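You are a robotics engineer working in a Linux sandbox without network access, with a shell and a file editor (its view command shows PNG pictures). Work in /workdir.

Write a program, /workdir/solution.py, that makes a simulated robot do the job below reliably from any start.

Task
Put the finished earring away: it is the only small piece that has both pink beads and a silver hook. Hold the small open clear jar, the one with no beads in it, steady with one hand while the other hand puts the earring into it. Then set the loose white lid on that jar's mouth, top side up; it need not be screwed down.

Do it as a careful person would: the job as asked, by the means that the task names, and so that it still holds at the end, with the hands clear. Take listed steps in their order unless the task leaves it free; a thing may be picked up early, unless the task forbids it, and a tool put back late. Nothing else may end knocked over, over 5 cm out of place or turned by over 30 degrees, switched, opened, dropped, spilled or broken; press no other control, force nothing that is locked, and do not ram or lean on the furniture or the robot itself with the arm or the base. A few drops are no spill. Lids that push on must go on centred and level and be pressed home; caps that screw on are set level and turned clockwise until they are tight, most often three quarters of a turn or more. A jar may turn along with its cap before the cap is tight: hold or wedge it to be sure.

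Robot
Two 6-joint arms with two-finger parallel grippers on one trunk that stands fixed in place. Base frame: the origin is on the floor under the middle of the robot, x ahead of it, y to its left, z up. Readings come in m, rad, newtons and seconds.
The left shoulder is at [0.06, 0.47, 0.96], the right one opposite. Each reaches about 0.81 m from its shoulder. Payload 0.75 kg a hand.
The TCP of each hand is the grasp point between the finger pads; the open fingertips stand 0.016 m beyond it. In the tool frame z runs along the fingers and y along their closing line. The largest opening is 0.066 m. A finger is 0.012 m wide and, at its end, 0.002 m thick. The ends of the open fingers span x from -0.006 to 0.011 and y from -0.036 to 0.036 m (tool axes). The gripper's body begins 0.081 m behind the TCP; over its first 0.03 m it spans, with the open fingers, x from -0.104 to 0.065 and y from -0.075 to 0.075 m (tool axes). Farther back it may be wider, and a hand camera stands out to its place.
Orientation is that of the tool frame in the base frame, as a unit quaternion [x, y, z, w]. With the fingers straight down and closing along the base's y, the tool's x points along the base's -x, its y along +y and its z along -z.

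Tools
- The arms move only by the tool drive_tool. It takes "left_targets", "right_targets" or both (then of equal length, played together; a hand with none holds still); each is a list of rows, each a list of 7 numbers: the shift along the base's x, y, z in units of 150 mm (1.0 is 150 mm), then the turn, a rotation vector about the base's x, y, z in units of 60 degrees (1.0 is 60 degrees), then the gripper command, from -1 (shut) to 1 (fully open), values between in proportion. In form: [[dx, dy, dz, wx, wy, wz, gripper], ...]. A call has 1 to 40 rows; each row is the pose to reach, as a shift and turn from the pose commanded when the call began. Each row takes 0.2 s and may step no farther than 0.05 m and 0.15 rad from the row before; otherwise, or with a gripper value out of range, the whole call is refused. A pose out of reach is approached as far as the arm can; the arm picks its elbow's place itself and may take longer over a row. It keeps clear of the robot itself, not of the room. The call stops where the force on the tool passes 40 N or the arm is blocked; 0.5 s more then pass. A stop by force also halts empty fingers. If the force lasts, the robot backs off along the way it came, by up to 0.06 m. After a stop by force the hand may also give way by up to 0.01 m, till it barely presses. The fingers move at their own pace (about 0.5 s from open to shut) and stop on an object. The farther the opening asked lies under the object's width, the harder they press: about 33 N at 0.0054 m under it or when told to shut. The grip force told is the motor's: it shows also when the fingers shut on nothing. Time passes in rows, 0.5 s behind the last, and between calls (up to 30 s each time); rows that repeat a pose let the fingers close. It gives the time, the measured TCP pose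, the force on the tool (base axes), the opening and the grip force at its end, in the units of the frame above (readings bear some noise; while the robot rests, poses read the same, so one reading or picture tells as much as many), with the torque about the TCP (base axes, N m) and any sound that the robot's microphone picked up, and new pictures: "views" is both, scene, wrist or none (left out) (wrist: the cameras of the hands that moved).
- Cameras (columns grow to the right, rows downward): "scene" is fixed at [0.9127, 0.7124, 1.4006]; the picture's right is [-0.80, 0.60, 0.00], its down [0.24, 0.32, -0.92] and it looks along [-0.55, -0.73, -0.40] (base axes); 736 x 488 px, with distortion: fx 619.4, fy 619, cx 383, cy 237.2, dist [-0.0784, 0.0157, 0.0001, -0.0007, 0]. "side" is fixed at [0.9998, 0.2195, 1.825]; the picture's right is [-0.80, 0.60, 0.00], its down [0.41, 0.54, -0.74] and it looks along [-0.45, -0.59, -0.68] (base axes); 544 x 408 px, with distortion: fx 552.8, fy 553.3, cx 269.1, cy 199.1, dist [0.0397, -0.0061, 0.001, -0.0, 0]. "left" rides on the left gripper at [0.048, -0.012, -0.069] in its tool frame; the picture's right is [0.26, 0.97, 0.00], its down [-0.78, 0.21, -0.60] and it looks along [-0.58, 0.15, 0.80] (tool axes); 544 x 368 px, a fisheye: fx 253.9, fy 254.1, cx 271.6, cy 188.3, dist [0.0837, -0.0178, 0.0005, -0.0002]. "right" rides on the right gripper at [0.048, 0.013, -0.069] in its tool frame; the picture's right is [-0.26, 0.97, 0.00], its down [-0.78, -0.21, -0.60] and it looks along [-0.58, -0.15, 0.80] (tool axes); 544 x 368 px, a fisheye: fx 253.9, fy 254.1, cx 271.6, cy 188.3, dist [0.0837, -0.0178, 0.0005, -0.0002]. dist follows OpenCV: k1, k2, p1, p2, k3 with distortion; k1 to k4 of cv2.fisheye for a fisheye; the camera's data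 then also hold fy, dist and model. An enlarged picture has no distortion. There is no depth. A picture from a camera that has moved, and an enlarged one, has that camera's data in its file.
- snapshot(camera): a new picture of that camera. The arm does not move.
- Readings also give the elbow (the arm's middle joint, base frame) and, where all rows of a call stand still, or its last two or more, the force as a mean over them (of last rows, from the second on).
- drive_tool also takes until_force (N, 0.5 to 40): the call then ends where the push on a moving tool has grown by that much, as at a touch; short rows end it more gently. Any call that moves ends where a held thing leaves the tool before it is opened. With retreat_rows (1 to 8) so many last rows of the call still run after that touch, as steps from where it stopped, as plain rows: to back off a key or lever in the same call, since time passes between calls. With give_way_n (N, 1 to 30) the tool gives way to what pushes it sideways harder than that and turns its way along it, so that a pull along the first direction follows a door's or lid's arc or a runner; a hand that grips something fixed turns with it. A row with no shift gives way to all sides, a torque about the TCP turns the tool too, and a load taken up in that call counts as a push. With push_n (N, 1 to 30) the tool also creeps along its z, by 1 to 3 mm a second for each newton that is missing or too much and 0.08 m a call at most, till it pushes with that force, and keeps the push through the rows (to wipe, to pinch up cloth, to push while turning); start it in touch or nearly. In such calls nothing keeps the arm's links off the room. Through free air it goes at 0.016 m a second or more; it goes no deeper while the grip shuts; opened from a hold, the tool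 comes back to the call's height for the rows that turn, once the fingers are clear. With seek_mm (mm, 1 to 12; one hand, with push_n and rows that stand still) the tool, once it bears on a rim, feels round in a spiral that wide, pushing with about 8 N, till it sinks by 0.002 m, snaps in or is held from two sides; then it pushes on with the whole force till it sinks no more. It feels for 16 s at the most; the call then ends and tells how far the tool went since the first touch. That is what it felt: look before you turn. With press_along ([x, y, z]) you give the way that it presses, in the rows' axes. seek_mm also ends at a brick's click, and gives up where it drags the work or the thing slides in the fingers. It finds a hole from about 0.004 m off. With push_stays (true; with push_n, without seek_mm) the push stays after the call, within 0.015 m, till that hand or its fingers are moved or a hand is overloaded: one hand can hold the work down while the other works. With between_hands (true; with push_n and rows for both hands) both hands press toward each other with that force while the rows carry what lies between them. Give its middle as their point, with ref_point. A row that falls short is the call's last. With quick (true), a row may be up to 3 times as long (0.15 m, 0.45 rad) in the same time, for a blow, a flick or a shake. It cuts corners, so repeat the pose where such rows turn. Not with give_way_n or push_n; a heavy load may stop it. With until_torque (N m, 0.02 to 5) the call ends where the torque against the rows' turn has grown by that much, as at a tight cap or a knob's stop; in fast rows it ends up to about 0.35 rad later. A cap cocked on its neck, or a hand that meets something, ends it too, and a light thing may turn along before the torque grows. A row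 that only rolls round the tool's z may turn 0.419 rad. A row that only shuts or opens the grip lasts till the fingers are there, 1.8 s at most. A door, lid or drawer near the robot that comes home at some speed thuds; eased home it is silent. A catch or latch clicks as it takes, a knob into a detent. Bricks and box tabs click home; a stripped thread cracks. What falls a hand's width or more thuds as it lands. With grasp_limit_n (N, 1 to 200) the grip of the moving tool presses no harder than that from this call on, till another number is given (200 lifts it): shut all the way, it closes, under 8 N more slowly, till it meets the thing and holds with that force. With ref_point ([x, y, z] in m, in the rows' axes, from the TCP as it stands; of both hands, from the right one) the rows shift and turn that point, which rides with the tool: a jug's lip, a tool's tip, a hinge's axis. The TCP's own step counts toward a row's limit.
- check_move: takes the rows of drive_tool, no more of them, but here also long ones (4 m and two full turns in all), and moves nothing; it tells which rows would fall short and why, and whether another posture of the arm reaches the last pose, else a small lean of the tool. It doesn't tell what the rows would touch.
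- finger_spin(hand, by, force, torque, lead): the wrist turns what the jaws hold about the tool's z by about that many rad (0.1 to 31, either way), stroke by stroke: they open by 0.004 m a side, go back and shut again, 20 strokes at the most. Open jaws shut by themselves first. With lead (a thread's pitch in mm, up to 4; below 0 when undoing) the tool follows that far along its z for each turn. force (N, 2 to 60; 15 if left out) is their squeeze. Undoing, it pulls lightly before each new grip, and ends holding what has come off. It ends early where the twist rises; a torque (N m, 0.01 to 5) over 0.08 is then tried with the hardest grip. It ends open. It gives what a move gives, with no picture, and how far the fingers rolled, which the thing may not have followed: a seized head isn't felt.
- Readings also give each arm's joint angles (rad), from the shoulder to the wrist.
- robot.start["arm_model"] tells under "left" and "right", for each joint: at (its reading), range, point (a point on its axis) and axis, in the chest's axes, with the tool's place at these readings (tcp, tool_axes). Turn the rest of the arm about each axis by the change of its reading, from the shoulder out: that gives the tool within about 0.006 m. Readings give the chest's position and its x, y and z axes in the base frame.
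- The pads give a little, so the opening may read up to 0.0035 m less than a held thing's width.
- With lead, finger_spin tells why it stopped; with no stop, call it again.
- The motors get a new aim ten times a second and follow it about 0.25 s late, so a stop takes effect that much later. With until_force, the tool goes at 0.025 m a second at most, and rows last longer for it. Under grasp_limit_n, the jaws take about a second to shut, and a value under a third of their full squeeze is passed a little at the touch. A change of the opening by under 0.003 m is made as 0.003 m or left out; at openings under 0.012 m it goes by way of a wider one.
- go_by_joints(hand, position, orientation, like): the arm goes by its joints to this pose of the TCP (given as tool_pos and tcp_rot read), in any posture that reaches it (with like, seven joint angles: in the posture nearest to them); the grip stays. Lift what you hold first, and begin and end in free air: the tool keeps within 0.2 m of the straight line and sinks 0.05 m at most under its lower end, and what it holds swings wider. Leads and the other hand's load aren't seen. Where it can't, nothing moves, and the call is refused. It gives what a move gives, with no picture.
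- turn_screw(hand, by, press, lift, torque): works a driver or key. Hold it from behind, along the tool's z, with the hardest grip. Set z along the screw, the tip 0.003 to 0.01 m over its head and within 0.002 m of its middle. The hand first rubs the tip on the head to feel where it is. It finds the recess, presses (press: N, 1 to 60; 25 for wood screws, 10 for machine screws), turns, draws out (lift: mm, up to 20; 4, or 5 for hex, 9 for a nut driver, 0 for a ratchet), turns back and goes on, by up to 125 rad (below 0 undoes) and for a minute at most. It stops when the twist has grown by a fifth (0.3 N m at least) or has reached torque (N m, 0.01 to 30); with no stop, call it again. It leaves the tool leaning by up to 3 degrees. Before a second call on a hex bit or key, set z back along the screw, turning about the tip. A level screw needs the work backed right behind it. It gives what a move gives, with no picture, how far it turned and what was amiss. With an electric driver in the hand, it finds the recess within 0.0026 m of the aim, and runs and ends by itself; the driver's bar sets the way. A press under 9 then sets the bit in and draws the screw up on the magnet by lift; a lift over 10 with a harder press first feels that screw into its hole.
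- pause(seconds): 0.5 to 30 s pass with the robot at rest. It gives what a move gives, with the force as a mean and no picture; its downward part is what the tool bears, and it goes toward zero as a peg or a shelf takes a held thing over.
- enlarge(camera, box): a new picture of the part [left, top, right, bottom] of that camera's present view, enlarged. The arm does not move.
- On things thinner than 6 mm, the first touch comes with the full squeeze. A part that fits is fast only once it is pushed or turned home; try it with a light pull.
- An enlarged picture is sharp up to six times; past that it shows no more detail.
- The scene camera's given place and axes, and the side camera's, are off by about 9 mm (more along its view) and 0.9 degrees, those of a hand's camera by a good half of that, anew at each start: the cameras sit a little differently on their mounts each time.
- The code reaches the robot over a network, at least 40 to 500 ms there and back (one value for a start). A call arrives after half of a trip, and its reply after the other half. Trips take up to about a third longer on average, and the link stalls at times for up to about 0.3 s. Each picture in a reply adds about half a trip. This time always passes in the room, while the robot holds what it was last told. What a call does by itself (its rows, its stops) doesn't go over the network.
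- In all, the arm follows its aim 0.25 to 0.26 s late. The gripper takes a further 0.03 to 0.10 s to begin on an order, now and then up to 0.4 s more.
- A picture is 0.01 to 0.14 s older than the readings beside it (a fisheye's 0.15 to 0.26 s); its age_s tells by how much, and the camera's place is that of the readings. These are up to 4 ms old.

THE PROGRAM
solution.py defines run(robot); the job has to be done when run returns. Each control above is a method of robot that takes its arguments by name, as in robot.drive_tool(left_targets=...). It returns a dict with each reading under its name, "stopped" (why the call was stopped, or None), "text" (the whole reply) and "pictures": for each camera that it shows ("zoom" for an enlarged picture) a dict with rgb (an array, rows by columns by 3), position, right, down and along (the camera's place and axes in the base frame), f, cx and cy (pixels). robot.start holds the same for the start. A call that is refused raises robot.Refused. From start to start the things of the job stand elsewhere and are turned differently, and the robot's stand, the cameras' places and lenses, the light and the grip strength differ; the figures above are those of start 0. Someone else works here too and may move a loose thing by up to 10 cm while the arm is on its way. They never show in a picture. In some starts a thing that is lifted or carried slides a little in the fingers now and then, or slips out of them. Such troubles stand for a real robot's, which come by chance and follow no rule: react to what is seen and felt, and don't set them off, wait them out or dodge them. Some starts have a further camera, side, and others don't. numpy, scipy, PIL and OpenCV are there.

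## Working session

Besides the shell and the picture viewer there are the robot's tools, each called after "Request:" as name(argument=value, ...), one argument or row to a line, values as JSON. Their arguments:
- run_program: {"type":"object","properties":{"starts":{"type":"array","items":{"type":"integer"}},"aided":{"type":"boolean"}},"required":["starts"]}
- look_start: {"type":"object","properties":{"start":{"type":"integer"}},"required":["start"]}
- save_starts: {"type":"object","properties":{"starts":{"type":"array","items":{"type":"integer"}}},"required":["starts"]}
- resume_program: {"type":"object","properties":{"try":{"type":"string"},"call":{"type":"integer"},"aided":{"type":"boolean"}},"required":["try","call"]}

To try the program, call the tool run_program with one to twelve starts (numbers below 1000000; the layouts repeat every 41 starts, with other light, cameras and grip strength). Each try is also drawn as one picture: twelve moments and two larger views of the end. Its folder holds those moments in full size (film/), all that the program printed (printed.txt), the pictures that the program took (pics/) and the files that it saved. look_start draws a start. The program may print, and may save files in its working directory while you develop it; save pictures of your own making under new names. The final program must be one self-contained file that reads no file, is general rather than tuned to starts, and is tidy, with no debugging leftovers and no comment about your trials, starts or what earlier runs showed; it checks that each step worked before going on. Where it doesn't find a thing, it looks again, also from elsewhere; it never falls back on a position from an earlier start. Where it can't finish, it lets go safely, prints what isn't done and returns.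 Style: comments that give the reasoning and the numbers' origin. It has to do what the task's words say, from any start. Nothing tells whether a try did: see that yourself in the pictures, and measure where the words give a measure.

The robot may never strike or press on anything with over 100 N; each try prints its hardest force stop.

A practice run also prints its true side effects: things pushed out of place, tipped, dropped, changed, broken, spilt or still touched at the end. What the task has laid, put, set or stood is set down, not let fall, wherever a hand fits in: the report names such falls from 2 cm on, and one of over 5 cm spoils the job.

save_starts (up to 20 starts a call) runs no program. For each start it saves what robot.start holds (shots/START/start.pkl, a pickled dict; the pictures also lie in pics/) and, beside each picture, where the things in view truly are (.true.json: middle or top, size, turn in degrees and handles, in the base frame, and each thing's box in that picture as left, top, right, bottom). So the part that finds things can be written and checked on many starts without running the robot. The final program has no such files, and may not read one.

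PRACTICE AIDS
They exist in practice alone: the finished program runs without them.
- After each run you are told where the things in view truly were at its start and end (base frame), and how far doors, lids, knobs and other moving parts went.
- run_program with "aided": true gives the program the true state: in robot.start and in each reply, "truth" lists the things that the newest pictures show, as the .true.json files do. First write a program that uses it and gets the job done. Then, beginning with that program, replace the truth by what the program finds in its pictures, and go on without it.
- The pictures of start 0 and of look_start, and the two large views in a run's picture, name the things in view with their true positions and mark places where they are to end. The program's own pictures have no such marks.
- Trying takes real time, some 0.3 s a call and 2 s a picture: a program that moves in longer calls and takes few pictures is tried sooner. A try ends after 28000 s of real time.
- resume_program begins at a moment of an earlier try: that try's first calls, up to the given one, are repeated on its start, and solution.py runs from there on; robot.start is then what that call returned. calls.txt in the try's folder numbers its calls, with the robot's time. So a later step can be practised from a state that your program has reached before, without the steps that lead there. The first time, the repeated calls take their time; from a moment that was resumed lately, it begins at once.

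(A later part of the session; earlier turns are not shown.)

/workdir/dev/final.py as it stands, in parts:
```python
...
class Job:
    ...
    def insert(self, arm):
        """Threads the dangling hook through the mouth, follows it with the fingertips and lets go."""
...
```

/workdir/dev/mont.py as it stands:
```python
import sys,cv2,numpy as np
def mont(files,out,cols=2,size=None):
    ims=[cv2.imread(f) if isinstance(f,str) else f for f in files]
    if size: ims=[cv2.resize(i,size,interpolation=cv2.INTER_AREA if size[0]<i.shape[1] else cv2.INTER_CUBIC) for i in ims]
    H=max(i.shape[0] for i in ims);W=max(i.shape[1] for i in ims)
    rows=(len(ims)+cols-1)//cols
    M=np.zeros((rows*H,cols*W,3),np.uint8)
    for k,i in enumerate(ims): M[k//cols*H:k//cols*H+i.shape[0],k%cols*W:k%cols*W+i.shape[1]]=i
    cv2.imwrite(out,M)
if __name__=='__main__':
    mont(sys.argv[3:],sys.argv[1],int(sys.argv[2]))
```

```bash
cd /workdir && cat dev/replay.py | head -60; ls runs/053_start263/pics | head -100 | tr '\n' ' '; echo; awk '{print $1,$2,$4}' runs/053_start263/calls.txt | tr '\n' ';' | cut -c1-2500
```

```text
import sys; sys.path.insert(0,'dev')
from final import *
import pickle,json
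np.set_printoptions(precision=1,suppress=True,linewidth=200)
def pose(p): return np.array(p['position']),turn(rotvec(np.transpose([p[k] for k in('right','down','along')])))
def views(run,ref,side):
    r=[r for r in pickle.load(open(f'runs/{ref}/rec.pkl','rb')) if r['side']==side][0]
    gp,ga=pose(r['picture'])
    def get(n):
        p=json.load(open(f'runs/{run}/pics/{n:03d}_zoom.json'));p['rgb']=cv2.imread(f'runs/{run}/pics/{n:03d}_zoom.png')[...,::-1]
        cp,ca=pose(p);M=ca@ga.T
        v=View(p,cp+M@(r['position']-gp),M@r['axes']);v.tool=(cp+M@(r['tool'][0]-gp),M@r['tool'][1]);return v
    return get
000_left.json 000_left.png 000_right.json 000_right.png 000_scene.json 000_scene.png 000_side.json 000_side.png 004_left.json 004_left.png 005_zoom.json 005_zoom.png 009_right.json 009_right.png 010_zoom.json 010_zoom.png 015_left.json 015_left.png 016_zoom.json 016_zoom.png 020_right.json 020_right.png 021_zoom.json 021_zoom.png 024_zoom.json 024_zoom.png 029_zoom.json 029_zoom.png 033_zoom.json 033_zoom.png 040_zoom.json 040_zoom.png 046_zoom.json 046_zoom.png 050_zoom.json 050_zoom.png 058_left.json 058_left.png 062_zoom.json 062_zoom.png 065_zoom.json 065_zoom.png 075_left.json 075_left.png 082_left.json 082_left.png 083_zoom.json 083_zoom.png 087_zoom.json 087_zoom.png 090_zoom.json 090_zoom.png 102_zoom.json 102_zoom.png 103_zoom.json 103_zoom.png 107_zoom.json 107_zoom.png 108_zoom.json 108_zoom.png 114_zoom.json 114_zoom.png 119_zoom.json 119_zoom.png 
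1 6.0 drive_tool;2 9.1 drive_tool;3 9.3 snapshot;4 10.6 enlarge;5 15.6 drive_tool;6 19.9 drive_tool;7 20.1 snapshot;8 21.4 enlarge;9 26.0 drive_tool;10 30.3 drive_tool;11 30.5 snapshot;12 31.8 enlarge;13 37.2 drive_tool;14 41.5 drive_tool;15 41.7 snapshot;16 43.0 enlarge;17 46.8 drive_tool;18 47.0 enlarge;19 49.8 drive_tool;20 51.5 drive_tool;21 53.2 drive_tool;22 53.4 enlarge;23 55.8 drive_tool;24 57.5 drive_tool;25 57.7 enlarge;26 59.6 drive_tool;27 61.1 drive_tool;28 62.9 drive_tool;29 64.6 drive_tool;30 65.7 drive_tool;31 65.9 enlarge;32 68.9 drive_tool;33 71.6 drive_tool;34 78.0 drive_tool;35 78.2 enlarge;36 81.4 drive_tool;37 83.1 drive_tool;38 83.3 enlarge;39 87.0 drive_tool;40 89.0 drive_tool;41 90.7 drive_tool;42 92.4 drive_tool;43 95.3 drive_tool;44 95.5 snapshot;45 101.5 drive_tool;46 103.3 drive_tool;47 103.5 enlarge;48 107.1 drive_tool;49 107.3 enlarge;50 110.4 drive_tool;51 112.1 drive_tool;52 114.6 drive_tool;53 116.9 drive_tool;54 118.6 drive_tool;55 120.9 drive_tool;56 126.4 drive_tool;57 126.6 snapshot;58 128.4 drive_tool;59 130.5 drive_tool;60 132.6 drive_tool;61 138.6 drive_tool;62 138.8 snapshot;63 140.1 enlarge;64 144.6 drive_tool;65 146.6 drive_tool;66 146.8 enlarge;67 149.9 drive_tool;68 151.6 drive_tool;69 151.8 enlarge;70 154.8 drive_tool;71 156.5 drive_tool;72 158.0 drive_tool;73 159.7 drive_tool;74 161.4 drive_tool;75 162.6 drive_tool;76 165.7 drive_tool;77 168.4 drive_tool;78 170.7 drive_tool;79 170.9 enlarge;80 171.4 enlarge;81 174.6 drive_tool;82 176.3 drive_tool;83 176.5 enlarge;84 177.0 enlarge;85 180.2 drive_tool;86 181.9 drive_tool;87 183.4 drive_tool;88 185.7 drive_tool;89 185.9 enlarge;90 188.9 drive_tool;91 191.2 drive_tool;92 193.4 drive_tool;93 195.5 drive_tool;94 195.7 enlarge;95 198.1 drive_tool;96 202.2 drive_tool;
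```

```bash
cd /workdir && python - <<'EOF'
import sys; sys.path.insert(0,'dev')
from mont import mont
import cv2
def im(r,n): return cv2.resize(cv2.imread(f'runs/{r}/pics/{n}.png')[...,::-1],(320,260))
r='053_start263'
mont([im(r,n) for n in ('016_zoom','046_zoom','050_zoom','058_left')],'/tmp/m.png',4)
EOF
python - <<'EOF'
import json,numpy as np
for n in ('016_zoom','046_zoom','050_zoom'):
    p=json.load(open(f'/workdir/runs/053_start263/pics/{n}.json'));print(n,np.round(p['position'],3),np.round(p['along'],2))
EOF
```

```text
016_zoom [0.355 0.117 0.993] [ 0.49 -0.31 -0.82]
046_zoom [0.324 0.208 0.867] [ 0.49 -0.87 -0.03]
050_zoom [0.285 0.212 0.844] [ 0.5  -0.87  0.01]
```

View /tmp/m.png

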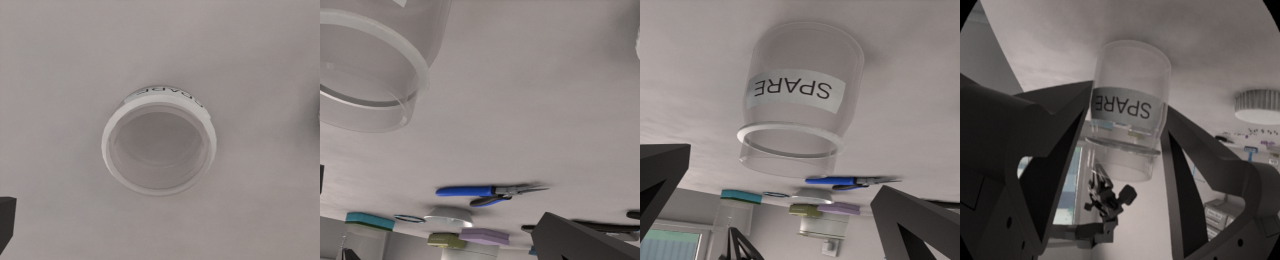

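Request:
run_program(
  starts=[266,267,268,269,270,271,272,273,274,275,276,277],
)

```text
start 266: the program ran to its end; ended at 225 s after 111 calls; force stops 0; side effects: none; picture: runs/054_start266/film.png
truly, at the start (base frame, m): spare bead jar middle [0.472, 0.027, 0.789], turned 55.0 degrees; bead earring middle [0.451, -0.071, 0.761], turned 40.0 degrees; jar lid middle [0.38, 0.12, 0.766], turned -90.0 degrees; bead drop middle [0.463, -0.082, 0.763], turned to -60.6 degrees (shut -125.0, open 125.0); round-nose pliers handle middle [0.482, -0.105, 0.766], turned to -0.0 degrees (shut 0.0, open 15.0); round-nose pliers middle [0.507, -0.102, 0.766], turned -90.0 degrees; head pin middle [0.518, 0.214, 0.761], turned 160.0 degrees; head pin middle [0.522, 0.214, 0.761], turned 164.0 degrees; head pin middle [0.526, 0.213, 0.761], turned 169.0 degrees; head pin middle [0.531, 0.213, 0.761], turned 174.0 degrees; head pin middle [0.535, 0.216, 0.761], turned 178.0 degrees; head pin middle [0.539, 0.213, 0.761], turned -178.0 degrees; head pin middle [0.543, 0.214, 0.761], turned -174.0 degrees; ear hook middle [0.543, 0.155, 0.761], turned -35.0 degrees; head pin middle [0.547, 0.213, 0.761], turned -169.0 degrees; head pin middle [0.551, 0.215, 0.761], turned -165.0 degrees
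truly, at the end (base frame, m): spare bead jar middle [0.465, 0.033, 0.789], turned 54.0 degrees; bead earring middle [0.461, 0.034, 0.765], turned 99.0 degrees; jar lid middle [0.465, 0.033, 0.818], turned -98.0 degrees; sorting dish middle [0.53, 0.33, 0.772], turned -90.0 degrees; sponge middle [0.53, -0.53, 0.776]; brass bangle middle [0.57, -0.42, 0.762], turned -90.0 degrees; sorting dish middle [0.55, -0.25, 0.772], turned -90.0 degrees; head pin middle [0.518, 0.214, 0.761], turned 160.0 degrees; head pin middle [0.522, 0.214, 0.761], turned 164.0 degrees; head pin middle [0.526, 0.213, 0.761], turned 169.0 degrees; head pin middle [0.531, 0.213, 0.761], turned 174.0 degrees; sorting dish middle [0.61, 0.42, 0.772], turned -90.0 degrees; head pin middle [0.535, 0.216, 0.761], turned 178.0 degrees; steel bangle middle [0.6, -0.335, 0.762], turned -90.0 degrees; head pin middle [0.539, 0.213, 0.761], turned -178.0 degrees; head pin middle [0.543, 0.214, 0.761], turned -174.0 degrees
truly, parts that move: bead drop turns from -125 (shut) to 125 (open) degrees: -60.6 at the start, -125 to -13.1 on the way, -125 at the end; round-nose pliers handle turns from 0 (shut) to 15 (open) degrees: -0 at the start, -0 to -0 on the way, -0 at the end; flat-nose pliers handle turns from 0 (shut) to 24 (open) degrees: -0 at the start, -0 to -0 on the way, -0 at the end; hook eye turns from 0 (shut) to 70 (open) degrees: -0 at the start, -0 to -0 on the way, -0 at the end; hook eye turns from 0 (shut) to 70 (open) degrees: -0 at the start, -0 to -0 on the way, -0 at the end; hook eye turns from 0 (shut) to 70 (open) degrees: -0 at the start, -0 to -0 on the way, -0 at the end; hook eye turns from 0 (shut) to 70 (open) degrees: -0 at the start, -0 to -0 on the way, -0 at the end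; hook eye turns from 0 (shut) to 70 (open) degrees: -0 at the start, -0 to -0 on the way, -0 at the end

start 267: the program ran to its end; ended at 624 s after 227 calls; force stops 0; side effects: jar spare tipped; jar spare was pushed out of place; picture: runs/054_start267/film.png
truly, at the start (base frame, m): spare bead jar middle [0.465, 0.106, 0.789], turned 159.0 degrees; jar lid middle [0.48, 0.22, 0.766], turned -90.0 degrees; bead drop middle [0.38, -0.074, 0.763], turned to -60.6 degrees (shut -125.0, open 125.0); round-nose pliers handle middle [0.582, -0.005, 0.766], turned to -0.0 degrees (shut 0.0, open 15.0); round-nose pliers middle [0.607, -0.002, 0.766], turned -90.0 degrees; sorting dish middle [0.65, -0.15, 0.772], turned -90.0 degrees; ear hook middle [0.671, 0.119, 0.761], turned 9.0 degrees; ear hook middle [0.67, 0.119, 0.761], turned -166.0 degrees; ear hook middle [0.67, 0.145, 0.761], turned -92.0 degrees; ear hook middle [0.671, 0.15, 0.761], turned -5.0 degrees; ear hook middle [0.655, 0.176, 0.761], turned -29.0 degrees; bead link middle [0.672, 0.163, 0.763], turned 66.0 degrees
truly, at the end (base frame, m): spare bead jar middle [0.467, -0.006, 0.789], turned -118.0 degrees; bead earring middle [0.431, 0.011, 0.761], turned -166.0 degrees; jar lid middle [0.48, 0.22, 0.766], turned -90.0 degrees; sponge middle [0.63, -0.43, 0.776]; sorting dish middle [0.63, 0.43, 0.772], turned -90.0 degrees; brass bangle middle [0.67, -0.32, 0.762], turned -90.0 degrees; water jug middle [0.68, -0.575, 0.832], turned -70.0 degrees
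truly, parts that move: bead drop turns from -125 (shut) to 125 (open) degrees: -60.6 at the start, -60.6 to -11.9 on the way, -37.6 at the end; round-nose pliers handle turns from 0 (shut) to 15 (open) degrees: -0 at the start, -0 to -0 on the way, -0 at the end; flat-nose pliers handle turns from 0 (shut) to 24 (open) degrees: -0 at the start, -0 to -0 on the way, -0 at the end; cleaner time key slides from 0 (shut) to 2 (open) mm: -0 at the start, -0 to -0 on the way, -0 at the end; cleaner start key slides from 0 (shut) to 2 (open) mm: -0 at the start, -0 to -0 on the way, -0 at the end; kitchen scale tare button slides from 0 (shut) to 2 (open) mm: -0 at the start, -0 to -0 on the way, -0 at the end
stow_earring: the right hand was stopped: stopped in row 3 (right hand): the held thing left the tool; the commanded pose is now the measured one
stow_earring: the jar was not found
stow_earring: the jar was not found
Not done: the earring is not in the jar, and the lid is not on.

start 268: the program ran to its end; ended at 223 s after 118 calls; force stops 0; side effects: none; picture: runs/054_start268/film.png
truly, at the start (base frame, m): spare bead jar middle [0.475, -0.089, 0.789], turned 51.0 degrees; bead earring middle [0.406, -0.151, 0.761], turned -164.0 degrees; jar lid middle [0.43, 0.17, 0.766], turned -90.0 degrees; bead drop middle [0.4, -0.136, 0.763], turned to -60.6 degrees (shut -125.0, open 125.0); round-nose pliers handle middle [0.532, -0.055, 0.766], turned to -0.0 degrees (shut 0.0, open 15.0); round-nose pliers middle [0.557, -0.052, 0.766], turned -90.0 degrees; bead link middle [0.622, 0.113, 0.763], turned 66.0 degrees; sorting dish middle [0.6, -0.2, 0.772], turned -90.0 degrees; brass bangle middle [0.62, -0.37, 0.762], turned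 -90.0 degrees; steel bangle middle [0.65, -0.285, 0.762], turned -90.0 degrees; bead link middle [0.678, 0.159, 0.763], turned 145.0 degrees; bead link middle [0.681, 0.145, 0.763], turned 101.0 degrees; bead link middle [0.686, 0.136, 0.763], turned 51.0 degrees; bead link middle [0.693, 0.145, 0.764], turned 117.0 degrees; bead link middle [0.695, 0.138, 0.763], turned 171.0 degrees; sponge middle [0.58, -0.48, 0.776]
truly, at the end (base frame, m): spare bead jar middle [0.484, -0.02, 0.789], turned 49.0 degrees; jar lid middle [0.484, -0.02, 0.818], turned -18.0 degrees; sorting dish middle [0.58, 0.38, 0.772], turned -90.0 degrees; sponge middle [0.58, -0.48, 0.776]; brass bangle middle [0.62, -0.37, 0.762], turned -90.0 degrees; kitchen scale tare button middle [0.524, 0.615, 0.779], slid to -0.0 (shut 0.0, open 0.002); sorting dish middle [0.6, -0.2, 0.772], turned -90.0 degrees; water jug middle [0.63, -0.625, 0.832], turned -70.0 degrees; steel bangle middle [0.65, -0.285, 0.762], turned -90.0 degrees; sorting dish middle [0.66, 0.47, 0.772], turned -90.0 degrees
truly, parts that move: bead drop turns from -125 (shut) to 125 (open) degrees: -60.6 at the start, -123.1 to -12.9 on the way, -120.6 at the end; round-nose pliers handle turns from 0 (shut) to 15 (open) degrees: -0 at the start, -0 to -0 on the way, -0 at the end; flat-nose pliers handle turns from 0 (shut) to 24 (open) degrees: -0 at the start, -0 to -0 on the way, -0 at the end; kitchen scale tare button slides from 0 (shut) to 2 (open) mm: -0 at the start, -0 to -0 on the way, -0 at the end

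start 269: the program ran to its end; ended at 234 s after 122 calls; force stops 0; side effects: none; picture: runs/054_start269/film.png
truly, at the start (base frame, m): spare bead jar middle [0.48, -0.085, 0.789], turned 61.0 degrees; bead earring middle [0.411, -0.058, 0.761], turned -110.0 degrees; jar lid middle [0.43, 0.12, 0.766], turned -90.0 degrees; bead drop middle [0.396, -0.055, 0.763], turned to -60.6 degrees (shut -125.0, open 125.0); round-nose pliers handle middle [0.532, -0.105, 0.766], turned to -0.0 degrees (shut 0.0, open 15.0); round-nose pliers middle [0.557, -0.101, 0.766], turned -90.0 degrees; sorting dish middle [0.6, -0.25, 0.772], turned -90.0 degrees; ear hook middle [0.62, 0.019, 0.761], turned -166.0 degrees; bead link middle [0.622, 0.063, 0.763], turned 66.0 degrees
truly, at the end (base frame, m): spare bead jar middle [0.484, -0.003, 0.789], turned 64.0 degrees; bead earring middle [0.48, -0.008, 0.765], turned 105.0 degrees; jar lid middle [0.484, -0.003, 0.818], turned -57.0 degrees; kitchen scale tare button middle [0.524, 0.565, 0.779], slid to -0.0 (shut 0.0, open 0.002); sorting dish middle [0.58, 0.33, 0.772], turned -90.0 degrees; sponge middle [0.58, -0.53, 0.776]; brass bangle middle [0.62, -0.42, 0.762], turned -90.0 degrees; sorting dish middle [0.6, -0.25, 0.772], turned -90.0 degrees; head pin middle [0.581, 0.214, 0.761], turned 174.0 degrees; steel bangle middle [0.65, -0.335, 0.762], turned -90.0 degrees; sorting dish middle [0.66, 0.42, 0.772], turned -90.0 degrees; round-nose pliers handle middle [0.532, -0.105, 0.766], turned to -0.0 degrees (shut 0.0, open 15.0); kitchen scale middle [0.61, 0.62, 0.769], turned -90.0 degrees; round-nose pliers middle [0.557, -0.101, 0.766], turned -90.0 degrees
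truly, parts that move: bead drop turns from -125 (shut) to 125 (open) degrees: -60.6 at the start, -125 to -8.5 on the way, -124.8 at the end; round-nose pliers handle turns from 0 (shut) to 15 (open) degrees: -0 at the start, -0 to -0 on the way, -0 at the end; flat-nose pliers handle turns from 0 (shut) to 24 (open) degrees: -0 at the start, -0 to -0 on the way, -0 at the end; hook eye turns from 0 (shut) to 70 (open) degrees: -0 at the start, -0 to -0 on the way, -0 at the end; hook eye turns from 0 (shut) to 70 (open) degrees: -0 at the start, -0 to -0 on the way, -0 at the end; hook eye turns from 0 (shut) to 70 (open) degrees: -0 at the start, -0 to -0 on the way, -0 at the end; hook eye turns from 0 (shut) to 70 (open) degrees: -0 at the start, -0 to -0 on the way, -0 at the end; kitchen scale tare button slides from 0 (shut) to 2 (open) mm: -0 at the start, -0 to -0 on the way, -0 at the end

start 270: the program ran to its end; ended at 199 s after 100 calls; force stops 0; side effects: none; picture: runs/054_start270/film.png
truly, at the start (base frame, m): spare bead jar middle [0.45, 0.087, 0.789], turned 48.0 degrees; bead earring middle [0.361, -0.007, 0.761], turned -54.0 degrees; jar lid middle [0.38, 0.17, 0.766], turned -90.0 degrees; bead drop middle [0.349, -0.018, 0.763], turned to -60.6 degrees (shut -125.0, open 125.0); round-nose pliers handle middle [0.482, -0.055, 0.766], turned to -0.0 degrees (shut 0.0, open 15.0); round-nose pliers middle [0.507, -0.052, 0.766], turned -90.0 degrees; sorting dish middle [0.53, 0.38, 0.772], turned -90.0 degrees; sorting dish middle [0.55, -0.2, 0.772], turned -90.0 degrees; ear hook middle [0.571, 0.069, 0.761], turned 9.0 degrees; ear hook middle [0.57, 0.069, 0.761], turned -166.0 degrees; ear hook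 middle [0.57, 0.095, 0.761], turned -92.0 degrees; ear hook middle [0.571, 0.1, 0.761], turned -5.0 degrees; ear hook middle [0.555, 0.126, 0.761], turned -29.0 degrees; bead link middle [0.572, 0.113, 0.763], turned 66.0 degrees; sorting dish middle [0.61, 0.47, 0.772], turned -90.0 degrees; bead link middle [0.628, 0.159, 0.763], turned 145.0 degrees
truly, at the end (base frame, m): spare bead jar middle [0.448, 0.078, 0.789], turned 47.0 degrees; bead earring middle [0.448, 0.084, 0.765], turned 160.0 degrees; jar lid middle [0.448, 0.078, 0.818], turned -133.0 degrees; sorting dish middle [0.53, 0.38, 0.772], turned -90.0 degrees; sponge middle [0.53, -0.48, 0.776]; kitchen scale tare button middle [0.474, 0.615, 0.779], slid to -0.0 (shut 0.0, open 0.002); brass bangle middle [0.57, -0.37, 0.762], turned -90.0 degrees; head pin middle [0.547, 0.263, 0.761], turned -169.0 degrees; sorting dish middle [0.61, 0.47, 0.772], turned -90.0 degrees; water jug middle [0.58, -0.625, 0.832], turned -70.0 degrees; sorting dish middle [0.55, -0.2, 0.772], turned -90.0 degrees; steel bangle middle [0.6, -0.285, 0.762], turned -90.0 degrees; bead drop middle [0.453, 0.092, 0.767], turned to -114.2 degrees (shut -125.0, open 125.0); kitchen scale middle [0.56, 0.67, 0.769], turned -90.0 degrees; ear hook middle [0.555, 0.126, 0.761], turned -29.0 degrees; hook eye middle [0.547, 0.123, 0.762], turned to -0.0 degrees (shut 0.0, open 70.0)
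truly, parts that move: bead drop turns from -125 (shut) to 125 (open) degrees: -60.6 at the start, -125 to -11.4 on the way, -114.2 at the end; round-nose pliers handle turns from 0 (shut) to 15 (open) degrees: -0 at the start, -0 to -0 on the way, -0 at the end; kitchen scale tare button slides from 0 (shut) to 2 (open) mm: -0 at the start, -0 to -0 on the way, -0 at the end; hook eye turns from 0 (shut) to 70 (open) degrees: -0 at the start, -0 to -0 on the way, -0 at the end; hook eye turns from 0 (shut) to 70 (open) degrees: -0 at the start, -0 to -0 on the way, -0 at the end; hook eye turns from 0 (shut) to 70 (open) degrees: -0 at the start, -0 to -0 on the way, -0 at the end; hook eye turns from 0 (shut) to 70 (open) degrees: -0 at the start, -0 to -0 on the way, -0 at the end; hook eye turns from 0 (shut) to 70 (open) degrees: -0 at the start, -0 to -0 on the way, -0 at the end

start 271: the program ran to its end; ended at 202 s after 106 calls; force stops 0; side effects: none; picture: runs/054_start271/film.png
truly, at the start (base frame, m): spare bead jar middle [0.336, -0.029, 0.789], turned 97.0 degrees; bead earring middle [0.497, -0.13, 0.761], turned -157.0 degrees; jar lid middle [0.43, 0.07, 0.766], turned -90.0 degrees; bead drop middle [0.488, -0.116, 0.763], turned to -60.6 degrees (shut -125.0, open 125.0); round-nose pliers handle middle [0.532, -0.155, 0.766], turned to -0.0 degrees (shut 0.0, open 15.0); round-nose pliers middle [0.557, -0.151, 0.766], turned -90.0 degrees; ear hook middle [0.633, 0.087, 0.761], turned -151.0 degrees; bead link middle [0.622, 0.013, 0.763], turned 66.0 degrees; sorting dish middle [0.58, 0.28, 0.772], turned -90.0 degrees; sorting dish middle [0.6, -0.3, 0.772], turned -90.0 degrees; bead link middle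 [0.678, 0.059, 0.763], turned 145.0 degrees; bead link middle [0.681, 0.046, 0.763], turned 101.0 degrees; bead link middle [0.686, 0.036, 0.763], turned 51.0 degrees; bead link middle [0.693, 0.045, 0.764], turned 117.0 degrees; bead link middle [0.694, 0.054, 0.763], turned 134.0 degrees
truly, at the end (base frame, m): spare bead jar middle [0.33, -0.032, 0.789], turned 93.0 degrees; bead earring middle [0.328, -0.025, 0.765], turned -132.0 degrees; jar lid middle [0.33, -0.032, 0.818], turned -102.0 degrees; kitchen scale tare button middle [0.524, 0.515, 0.779], slid to -0.0 (shut 0.0, open 0.002); sorting dish middle [0.58, 0.28, 0.772], turned -90.0 degrees; sorting dish middle [0.6, -0.3, 0.772], turned -90.0 degrees; round-nose pliers handle middle [0.532, -0.155, 0.766], turned to -0.0 degrees (shut 0.0, open 15.0); brass bangle middle [0.62, -0.47, 0.762], turned -90.0 degrees; sponge middle [0.58, -0.58, 0.776]; round-nose pliers middle [0.557, -0.151, 0.766], turned -90.0 degrees; steel bangle middle [0.65, -0.385, 0.762], turned -90.0 degrees; sorting dish middle [0.66, 0.37, 0.772], turned -90.0 degrees; kitchen scale middle [0.61, 0.57, 0.769], turned -90.0 degrees; head pin middle [0.572, 0.164, 0.761], turned 164.0 degrees; head pin middle [0.581, 0.164, 0.761], turned 174.0 degrees; head pin middle [0.585, 0.166, 0.761], turned 178.0 degrees
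truly, parts that move: bead drop turns from -125 (shut) to 125 (open) degrees: -60.6 at the start, -125 to -15 on the way, -125 at the end; round-nose pliers handle turns from 0 (shut) to 15 (open) degrees: -0 at the start, -0 to -0 on the way, -0 at the end; flat-nose pliers handle turns from 0 (shut) to 24 (open) degrees: -0 at the start, -0 to -0 on the way, -0 at the end; kitchen scale tare button slides from 0 (shut) to 2 (open) mm: -0 at the start, -0 to -0 on the way, -0 at the end; hook eye turns from 0 (shut) to 70 (open) degrees: -0 at the start, -0 to -0 on the way, -0 at the end

start 272: the program ran to its end; ended at 216 s after 94 calls; force stops 0; side effects: none; picture: runs/054_start272/film.png
truly, at the start (base frame, m): spare bead jar middle [0.445, -0.078, 0.789], turned 129.0 degrees; bead earring middle [0.369, -0.115, 0.761], turned -176.0 degrees; jar lid middle [0.38, 0.07, 0.766], turned -90.0 degrees; ear hook middle [0.543, 0.105, 0.761], turned -35.0 degrees; bead drop middle [0.366, -0.1, 0.763], turned to -60.6 degrees (shut -125.0, open 125.0); ear hook middle [0.555, 0.026, 0.761], turned -29.0 degrees; sorting dish middle [0.53, 0.28, 0.772], turned -90.0 degrees; ear hook middle [0.583, 0.087, 0.761], turned -151.0 degrees; ear hook middle [0.587, 0.091, 0.761], turned -1.0 degrees; round-nose pliers handle middle [0.482, -0.155, 0.766], turned to -0.0 degrees (shut 0.0, open 15.0); round-nose pliers middle [0.507, -0.152, 0.766], turned -90.0 degrees; sorting dish middle [0.55, -0.3, 0.772], turned -90.0 degrees; sorting dish middle [0.61, 0.37, 0.772], turned -90.0 degrees; steel bangle middle [0.6, -0.385, 0.762], turned -90.0 degrees
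truly, at the end (base frame, m): spare bead jar middle [0.454, -0.084, 0.789], turned 128.0 degrees; bead earring middle [0.451, -0.087, 0.765], turned 125.0 degrees; jar lid middle [0.454, -0.084, 0.818], turned -102.0 degrees; kitchen scale tare button middle [0.474, 0.515, 0.779], slid to -0.0 (shut 0.0, open 0.002); sorting dish middle [0.53, 0.28, 0.772], turned -90.0 degrees; sorting dish middle [0.55, -0.3, 0.772], turned -90.0 degrees; brass bangle middle [0.57, -0.47, 0.762], turned -90.0 degrees; sponge middle [0.53, -0.58, 0.776]; steel bangle middle [0.6, -0.385, 0.762], turned -90.0 degrees; sorting dish middle [0.61, 0.37, 0.772], turned -90.0 degrees; round-nose pliers handle middle [0.482, -0.155, 0.766], turned to -0.0 degrees (shut 0.0, open 15.0); kitchen scale middle [0.56, 0.57, 0.769], turned -90.0 degrees; head pin middle [0.518, 0.164, 0.761], turned 160.0 degrees; round-nose pliers middle [0.507, -0.152, 0.766], turned -90.0 degrees; head pin middle [0.522, 0.164, 0.761], turned 164.0 degrees; head pin middle [0.531, 0.163, 0.761], turned 174.0 degrees
truly, parts that move: bead drop turns from -125 (shut) to 125 (open) degrees: -60.6 at the start, -125 to -15.4 on the way, -125 at the end; round-nose pliers handle turns from 0 (shut) to 15 (open) degrees: -0 at the start, -0 to -0 on the way, -0 at the end; flat-nose pliers handle turns from 0 (shut) to 24 (open) degrees: -0 at the start, -0 to -0 on the way, -0 at the end; kitchen scale tare button slides from 0 (shut) to 2 (open) mm: -0 at the start, -0 to -0 on the way, -0 at the end; hook eye turns from 0 (shut) to 70 (open) degrees: -0 at the start, -0 to -0 on the way, -0 at the end; hook eye turns from 0 (shut) to 70 (open) degrees: -0 at the start, -0 to -0 on the way, -0 at the end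; hook eye turns from 0 (shut) to 70 (open) degrees: -0 at the start, -0 to -0 on the way, -0 at the end; hook eye turns from 0 (shut) to 70 (open) degrees: -0 at the start, -0 to -0 on the way, -0 at the end

start 273: the program ran to its end; ended at 236 s after 131 calls; force stops 0; side effects: none; picture: runs/054_start273/film.png
truly, at the start (base frame, m): spare bead jar middle [0.483, -0.119, 0.789], turned -6.0 degrees; bead earring middle [0.476, -0.173, 0.761], turned 93.0 degrees; jar lid middle [0.43, 0.07, 0.766], turned -90.0 degrees; bead drop middle [0.491, -0.17, 0.763], turned to -60.6 degrees (shut -125.0, open 125.0); round-nose pliers handle middle [0.532, -0.155, 0.766], turned to -0.0 degrees (shut 0.0, open 15.0); round-nose pliers middle [0.557, -0.152, 0.766], turned -90.0 degrees; sorting dish middle [0.6, -0.3, 0.772], turned -90.0 degrees; sorting dish middle [0.58, 0.28, 0.772], turned -90.0 degrees; steel bangle middle [0.65, -0.385, 0.762], turned -90.0 degrees
truly, at the end (base frame, m): spare bead jar middle [0.445, -0.052, 0.789], turned -7.0 degrees; bead earring middle [0.442, -0.056, 0.765], turned 139.0 degrees; jar lid middle [0.445, -0.052, 0.818], turned -133.0 degrees; kitchen scale tare button middle [0.524, 0.515, 0.779], slid to -0.0 (shut 0.0, open 0.002); sorting dish middle [0.58, 0.28, 0.772], turned -90.0 degrees; sorting dish middle [0.6, -0.3, 0.772], turned -90.0 degrees; brass bangle middle [0.62, -0.47, 0.762], turned -90.0 degrees; sponge middle [0.58, -0.58, 0.776]; round-nose pliers handle middle [0.532, -0.155, 0.766], turned to -0.0 degrees (shut 0.0, open 15.0); steel bangle middle [0.65, -0.385, 0.762], turned -90.0 degrees; round-nose pliers middle [0.557, -0.152, 0.766], turned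 -90.0 degrees; kitchen scale middle [0.61, 0.57, 0.769], turned -90.0 degrees; sorting dish middle [0.66, 0.37, 0.772], turned -90.0 degrees; bead drop middle [0.437, -0.063, 0.767], turned to -124.9 degrees (shut -125.0, open 125.0)
truly, parts that move: bead drop turns from -125 (shut) to 125 (open) degrees: -60.6 at the start, -124.9 to -12.7 on the way, -124.9 at the end; round-nose pliers handle turns from 0 (shut) to 15 (open) degrees: -0 at the start, -0 to -0 on the way, -0 at the end; flat-nose pliers handle turns from 0 (shut) to 24 (open) degrees: -0 at the start, -0 to -0 on the way, -0 at the end; kitchen scale tare button slides from 0 (shut) to 2 (open) mm: -0 at the start, -0 to -0 on the way, -0 at the end; hook eye turns from 0 (shut) to 70 (open) degrees: -0 at the start, -0 to -0 on the way, -0 at the end; hook eye turns from 0 (shut) to 70 (open) degrees: -0 at the start, -0 to -0 on the way, -0 at the end; hook eye turns from 0 (shut) to 70 (open) degrees: -0 at the start, -0 to -0 on the way, -0 at the end

start 274: the program ran to its end; ended at 188 s after 92 calls; force stops 0; side effects: none; picture: runs/054_start274/film.png
truly, at the start (base frame, m): spare bead jar middle [0.476, -0.03, 0.789], turned 163.0 degrees; bead earring middle [0.508, -0.191, 0.761], turned 24.0 degrees; jar lid middle [0.43, 0.17, 0.766], turned -90.0 degrees; bead drop middle [0.517, -0.205, 0.763], turned to -60.6 degrees (shut -125.0, open 125.0); round-nose pliers handle middle [0.532, -0.055, 0.766], turned to -0.0 degrees (shut 0.0, open 15.0); round-nose pliers middle [0.557, -0.051, 0.766], turned -90.0 degrees; sorting dish middle [0.6, -0.2, 0.772], turned -90.0 degrees; ear hook middle [0.605, 0.126, 0.761], turned -29.0 degrees
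truly, at the end (base frame, m): spare bead jar middle [0.487, 0.043, 0.789], turned 160.0 degrees; bead earring middle [0.482, 0.04, 0.765], turned 127.0 degrees; jar lid middle [0.487, 0.043, 0.818], turned -141.0 degrees; sorting dish middle [0.58, 0.38, 0.772], turned -90.0 degrees; sponge middle [0.58, -0.48, 0.776]; brass bangle middle [0.62, -0.37, 0.762], turned -90.0 degrees; water jug middle [0.63, -0.625, 0.832], turned -70.0 degrees; sorting dish middle [0.6, -0.2, 0.772], turned -90.0 degrees; steel bangle middle [0.65, -0.285, 0.762], turned -90.0 degrees; sorting dish middle [0.66, 0.47, 0.772], turned -90.0 degrees
truly, parts that move: bead drop turns from -125 (shut) to 125 (open) degrees: -60.6 at the start, -125 to -8.7 on the way, -120.7 at the end; round-nose pliers handle turns from 0 (shut) to 15 (open) degrees: -0 at the start, -0 to -0 on the way, -0 at the end; flat-nose pliers handle turns from 0 (shut) to 24 (open) degrees: -0 at the start, -0 to -0 on the way, -0 at the end; hook eye turns from 0 (shut) to 70 (open) degrees: -0 at the start, -0 to -0 on the way, -0 at the end; hook eye turns from 0 (shut) to 70 (open) degrees: -0 at the start, -0 to -0 on the way, -0 at the end; hook eye turns from 0 (shut) to 70 (open) degrees: -0 at the start, -0 to -0 on the way, -0 at the end; hook eye turns from 0 (shut) to 70 (open) degrees: -0 at the start, -0 to -0 on the way, -0 at the end; hook eye turns from 0 (shut) to 70 (open) degrees: -0 at the start, -0 to -0 on the way, -0 at the end

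start 275: the program ran to its end; ended at 212 s after 103 calls; force stops 0; side effects: none; picture: runs/054_start275/film.png
truly, at the start (base frame, m): spare bead jar middle [0.337, 0.024, 0.789], turned 119.0 degrees; bead earring middle [0.41, -0.155, 0.761], turned -83.0 degrees; jar lid middle [0.43, 0.17, 0.766], turned -90.0 degrees; bead drop middle [0.394, -0.16, 0.763], turned to -60.6 degrees (shut -125.0, open 125.0); round-nose pliers handle middle [0.532, -0.055, 0.766], turned to -0.0 degrees (shut 0.0, open 15.0); bead link middle [0.622, 0.113, 0.763], turned 66.0 degrees; round-nose pliers middle [0.557, -0.051, 0.766], turned -90.0 degrees; ear hook middle [0.62, 0.069, 0.761], turned -166.0 degrees; sorting dish middle [0.6, -0.2, 0.772], turned -90.0 degrees; sorting dish middle [0.58, 0.38, 0.772], turned -90.0 degrees; bead link middle [0.678, 0.159, 0.763], turned 145.0 degrees; bead link middle [0.681, 0.146, 0.763], turned 101.0 degrees; bead link middle [0.686, 0.136, 0.763], turned 51.0 degrees; bead link middle [0.693, 0.145, 0.764], turned 117.0 degrees; bead link middle [0.695, 0.138, 0.763], turned 171.0 degrees
truly, at the end (base frame, m): spare bead jar middle [0.349, 0.028, 0.789], turned 123.0 degrees; bead earring middle [0.348, 0.034, 0.765], turned 175.0 degrees; jar lid middle [0.349, 0.028, 0.818], turned -110.0 degrees; sorting dish middle [0.58, 0.38, 0.772], turned -90.0 degrees; sponge middle [0.58, -0.48, 0.776]; kitchen scale tare button middle [0.524, 0.615, 0.779], slid to -0.0 (shut 0.0, open 0.002); brass bangle middle [0.62, -0.37, 0.762], turned -90.0 degrees; sorting dish middle [0.6, -0.2, 0.772], turned -90.0 degrees; sorting dish middle [0.66, 0.47, 0.772], turned -90.0 degrees; water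 jug middle [0.63, -0.625, 0.832], turned -70.0 degrees; steel bangle middle [0.65, -0.285, 0.762], turned -90.0 degrees; bead drop middle [0.35, 0.042, 0.767], turned to -125.0 degrees (shut -125.0, open 125.0)
truly, parts that move: bead drop turns from -125 (shut) to 125 (open) degrees: -60.6 at the start, -125 to -11.6 on the way, -125 at the end; round-nose pliers handle turns from 0 (shut) to 15 (open) degrees: -0 at the start, -0 to -0 on the way, -0 at the end; flat-nose pliers handle turns from 0 (shut) to 24 (open) degrees: -0 at the start, -0 to -0 on the way, -0 at the end; kitchen scale tare button slides from 0 (shut) to 2 (open) mm: -0 at the start, -0 to -0 on the way, -0 at the end; hook eye turns from 0 (shut) to 70 (open) degrees: -0 at the start, -0 to -0 on the way, -0 at the end

start 276: the program ran to its end; ended at 156 s after 91 calls; force stops 1, the hardest at 40 N; side effects: none; picture: runs/054_start276/film.png
truly, at the start (base frame, m): spare bead jar middle [0.381, -0.13, 0.789], turned -156.0 degrees; bead earring middle [0.437, -0.177, 0.761], turned -177.0 degrees; jar lid middle [0.38, 0.07, 0.766], turned -90.0 degrees; bead drop middle [0.434, -0.162, 0.763], turned to -60.6 degrees (shut -125.0, open 125.0); ear hook middle [0.543, 0.105, 0.761], turned -35.0 degrees; ear hook middle [0.555, 0.026, 0.761], turned -29.0 degrees; round-nose pliers handle middle [0.482, -0.155, 0.766], turned to -0.0 degrees (shut 0.0, open 15.0); ear hook middle [0.571, 0.0, 0.761], turned -5.0 degrees; bead link middle [0.572, 0.013, 0.763], turned 66.0 degrees; ear hook middle [0.57, -0.005, 0.761], turned -92.0 degrees; round-nose pliers middle [0.507, -0.152, 0.766], turned -90.0 degrees; ear hook middle [0.57, -0.031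, 0.761], turned -166.0 degrees; ear hook middle [0.583, 0.087, 0.761], turned -151.0 degrees; ear hook middle [0.587, 0.091, 0.761], turned -1.0 degrees; sorting dish middle [0.55, -0.3, 0.772], turned -90.0 degrees; sorting dish middle [0.53, 0.28, 0.772], turned -90.0 degrees
truly, at the end (base frame, m): spare bead jar middle [0.329, -0.116, 0.789], turned -156.0 degrees; bead earring middle [0.437, -0.177, 0.761], turned -177.0 degrees; jar lid middle [0.38, 0.07, 0.766], turned -90.0 degrees; kitchen scale tare button middle [0.474, 0.515, 0.779], slid to -0.0 (shut 0.0, open 0.002); sorting dish middle [0.53, 0.28, 0.772], turned -90.0 degrees; sorting dish middle [0.55, -0.3, 0.772], turned -90.0 degrees; bead drop middle [0.434, -0.162, 0.763], turned to -60.6 degrees (shut -125.0, open 125.0); brass bangle middle [0.57, -0.47, 0.762], turned -90.0 degrees; sponge middle [0.53, -0.58, 0.776]; sorting dish middle [0.61, 0.37, 0.772], turned -90.0 degrees; steel bangle middle [0.6, -0.385, 0.762], turned -90.0 degrees; round-nose pliers handle middle [0.482, -0.155, 0.766], turned to -0.0 degrees (shut 0.0, open 15.0); round-nose pliers middle [0.507, -0.152, 0.766], turned -90.0 degrees; kitchen scale middle [0.56, 0.57, 0.769], turned -90.0 degrees; ear hook middle [0.543, 0.105, 0.761], turned -35.0 degrees
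truly, parts that move: bead drop turns from -125 (shut) to 125 (open) degrees: -60.6 at the start, -60.6 to -60.6 on the way, -60.6 at the end; round-nose pliers handle turns from 0 (shut) to 15 (open) degrees: -0 at the start, -0 to -0 on the way, -0 at the end; kitchen scale tare button slides from 0 (shut) to 2 (open) mm: -0 at the start, -0 to -0 on the way, -0 at the end; flat-nose pliers handle turns from 0 (shut) to 24 (open) degrees: -0 at the start, -0 to -0 on the way, -0 at the end
stow_earring: the right hand was stopped: stopped in row 4 (right hand): the force on the tool passed its limit at 40 N (the readings are from after the stop); the commanded pose is now the measured one
stow_earring: the right hand cannot get there
stow_earring: the right hand cannot get there
stow_earring: the earring is not where it was
stow_earring: the right hand cannot get there
stow_earring: the right hand cannot get there
Not done: the earring is not in the jar, and the lid is not on.

start 277: the program ran to its end; ended at 207 s after 106 calls; force stops 0; side effects: none; picture: runs/054_start277/film.png
truly, at the start (base frame, m): spare bead jar middle [0.472, -0.056, 0.789], turned -86.0 degrees; bead earring middle [0.403, -0.062, 0.761], turned 142.0 degrees; jar lid middle [0.43, 0.12, 0.766], turned -90.0 degrees; bead drop middle [0.411, -0.048, 0.763], turned to -60.6 degrees (shut -125.0, open 125.0); ear hook middle [0.592, 0.155, 0.761], turned -35.0 degrees; ear hook middle [0.605, 0.076, 0.761], turned -29.0 degrees; ear hook middle [0.621, 0.05, 0.761], turned -5.0 degrees; bead link middle [0.622, 0.063, 0.763], turned 66.0 degrees; ear hook middle [0.62, 0.045, 0.761], turned -92.0 degrees; round-nose pliers handle middle [0.532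, -0.105, 0.766], turned to -0.0 degrees (shut 0.0, open 15.0); ear hook middle [0.633, 0.137, 0.761], turned -151.0 degrees; ear hook middle [0.637, 0.141, 0.761], turned -1.0 degrees; ear hook middle [0.621, 0.02, 0.761], turned 9.0 degrees; ear hook middle [0.62, 0.019, 0.761], turned -166.0 degrees; round-nose pliers middle [0.557, -0.101, 0.766], turned -90.0 degrees; sorting dish middle [0.58, 0.33, 0.772], turned -90.0 degrees
truly, at the end (base frame, m): spare bead jar middle [0.403, -0.096, 0.789], turned -85.0 degrees; bead earring middle [0.401, -0.091, 0.765], turned -103.0 degrees; jar lid middle [0.403, -0.096, 0.818], turned -180.0 degrees; kitchen scale tare button middle [0.524, 0.565, 0.779], slid to -0.0 (shut 0.0, open 0.002); sorting dish middle [0.58, 0.33, 0.772], turned -90.0 degrees; sponge middle [0.58, -0.53, 0.776]; brass bangle middle [0.62, -0.42, 0.762], turned -90.0 degrees; sorting dish middle [0.6, -0.25, 0.772], turned -90.0 degrees; bead drop middle [0.393, -0.088, 0.767], turned to -124.5 degrees (shut -125.0, open 125.0); steel bangle middle [0.65, -0.335, 0.762], turned -90.0 degrees; sorting dish middle [0.66, 0.42, 0.772], turned -90.0 degrees; round-nose pliers handle middle [0.532, -0.105, 0.766], turned to -0.0 degrees (shut 0.0, open 15.0); kitchen scale middle [0.61, 0.62, 0.769], turned -90.0 degrees; ear hook middle [0.592, 0.155, 0.761], turned -35.0 degrees; round-nose pliers middle [0.557, -0.101, 0.766], turned -90.0 degrees
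truly, parts that move: bead drop turns from -125 (shut) to 125 (open) degrees: -60.6 at the start, -125 to -12.3 on the way, -124.5 at the end; round-nose pliers handle turns from 0 (shut) to 15 (open) degrees: -0 at the start, -0 to -0 on the way, -0 at the end; kitchen scale tare button slides from 0 (shut) to 2 (open) mm: -0 at the start, -0 to -0 on the way, -0 at the end
stow_earring: the jar is not where it was
```

View /workdir/runs/054_start267/film.png

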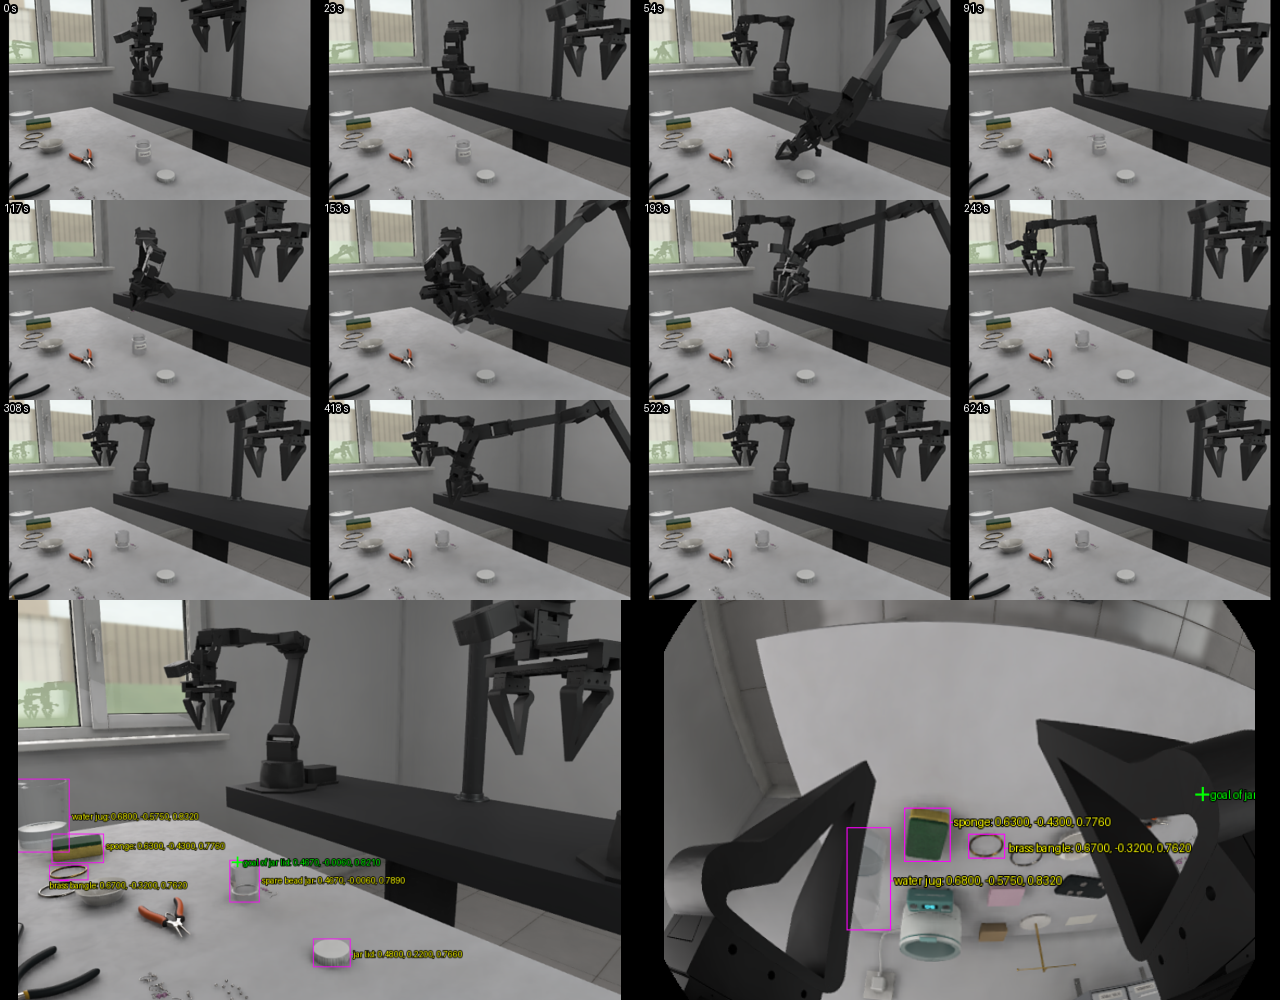

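```bash
cd /workdir && ls runs/054_start267/pics | grep png | head -36 | tr '\n' ' '; echo; head -75 runs/054_start267/calls.txt | awk '{print $1,$2,substr($4,1,3)}' | tr '\n' ';'; echo; grep -v "drive_tool$\|snapshot$\|enlarge$" runs/054_start267/calls.txt | head -5 | cut -c1-300; echo;  ls runs/054_start276/pics | grep png | tr '\n' ' '; echo; awk '{print $1,$2,substr($4,1,3)}' runs/054_start276/calls.txt | tr '\n' ';'; grep -v "drive_tool$\|snapshot$\|enlarge$" runs/054_start276/calls.txt | head -5 | cut -c1-300
```

```text
000_left.png 000_right.png 000_scene.png 000_side.png 004_left.png 005_zoom.png 010_right.png 011_zoom.png 016_left.png 017_zoom.png 018_zoom.png 019_left.png 022_zoom.png 027_zoom.png 051_right.png 052_zoom.png 056_zoom.png 058_zoom.png 063_zoom.png 070_zoom.png 077_zoom.png 079_zoom.png 084_left.png 088_zoom.png 096_left.png 101_left.png 102_zoom.png 105_zoom.png 107_zoom.png 110_left.png 112_left.png 114_zoom.png 117_zoom.png 119_zoom.png 123_right.png 125_right.png 
1 6.8 dri;2 10.6 dri;3 10.7 sna;4 12.0 enl;5 17.5 dri;6 21.9 dri;7 22.0 sna;8 23.3 enl;9 27.9 dri;10 32.2 dri;11 32.3 sna;12 33.6 enl;13 34.7 enl;14 35.9 sna;15 41.2 dri;16 41.4 enl;17 44.4 dri;18 46.0 dri;19 47.6 dri;20 47.8 enl;21 50.7 dri;22 52.6 dri;23 54.2 dri;24 57.2 dri;25 58.9 dri;26 61.5 dri;27 63.1 dri;28 64.8 dri;29 66.4 dri;30 68.0 dri;31 69.7 dri;32 71.5 dri;33 72.5 dri;34 74.6 dri;35 76.8 dri;36 78.8 dri;37 85.1 dri;38 89.5 dri;39 89.7 sna;40 90.8 enl;41 95.8 dri;42 96.0 enl;43 98.8 dri;44 98.9 enl;45 100.9 dri;46 102.5 dri;47 104.2 dri;48 104.3 enl;49 106.1 dri;50 107.5 dri;51 108.9 dri;52 110.6 dri;53 111.6 dri;54 111.8 enl;55 114.2 dri;56 116.6 dri;57 121.5 dri;58 127.3 dri;59 127.4 enl;60 130.3 dri;61 130.4 enl;62 133.5 dri;63 135.4 dri;64 138.4 dri;65 138.5 sna;66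 142.4 dri;67 144.3 dri;68 144.4 enl;69 147.1 dri;70 148.1 dri;71 149.8 dri;72 150.8 dri;73 153.2 dri;74 158.3 dri;75 158.4 sna;

000_left.png 000_right.png 000_scene.png 000_side.png 004_left.png 005_zoom.png 010_right.png 011_zoom.png 014_right.png 015_zoom.png 016_zoom.png 017_right.png 021_zoom.png 026_zoom.png 035_right.png 037_zoom.png 040_right.png 041_zoom.png 046_right.png 048_right.png 051_zoom.png 053_right.png 054_zoom.png 059_right.png 061_zoom.png 063_right.png 064_zoom.png 068_zoom.png 073_zoom.png 077_zoom.png 081_zoom.png 089_zoom.png 096_right.png 097_zoom.png 099_right.png 102_zoom.png 106_right.png 107_zoom.png 110_right.png 111_zoom.png 
1 5.5 dri;2 9.6 dri;3 9.7 sna;4 10.8 enl;5 16.3 dri;6 20.6 dri;7 20.7 sna;8 22.0 enl;9 24.3 dri;10 24.4 sna;11 25.7 enl;12 26.8 enl;13 28.1 sna;14 33.8 dri;15 33.8 enl;16 37.8 dri;17 39.4 dri;18 41.0 dri;19 41.0 enl;20 44.3 dri;21 45.6 dri;22 46.6 dri;23 47.6 dri;24 49.5 dri;25 55.7 dri;26 55.8 sna;27 58.6 dri;28 58.7 enl;29 62.0 dri;30 62.1 sna;31 63.3 enl;32 64.5 dri;33 65.7 dri;34 68.0 dri;35 68.1 sna;36 71.7 dri;37 71.8 sna;38 75.2 dri;39 75.3 enl;40 79.2 dri;41 79.3 sna;42 80.5 enl;43 81.6 dri;44 82.8 dri;45 85.4 dri;46 85.5 sna;47 86.6 enl;48 90.0 dri;49 90.0 sna;50 91.2 enl;51 97.4 dri;52 97.5 enl;53 99.8 dri;54 101.4 dri;55 103.0 dri;56 103.0 enl;57 105.2 dri;58 106.8 dri;59 108.3 dri;60 108.4 enl;61 110.1 dri;62 111.1 dri;63 111.2 enl;64 113.1 dri;65 114.9 dri;66 116.5 dri;67 118.1 dri;68 119.6 dri;69 120.6 dri;70 120.7 enl;71 121.8 dri;72 122.7 dri;73 124.6 dri;74 130.5 dri;75 130.6 sna;76 131.8 enl;77 136.0 dri;78 136.1 sna;79 139.0 dri;80 139.0 enl;81 140.2 dri;82 141.2 dri;83 144.4 dri;84 144.4 sna;85 145.6 enl;86 149.2 dri;87 149.2 sna;88 150.4 enl;89 151.6 dri;90 152.5 dri;91 155.7 dri;
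```

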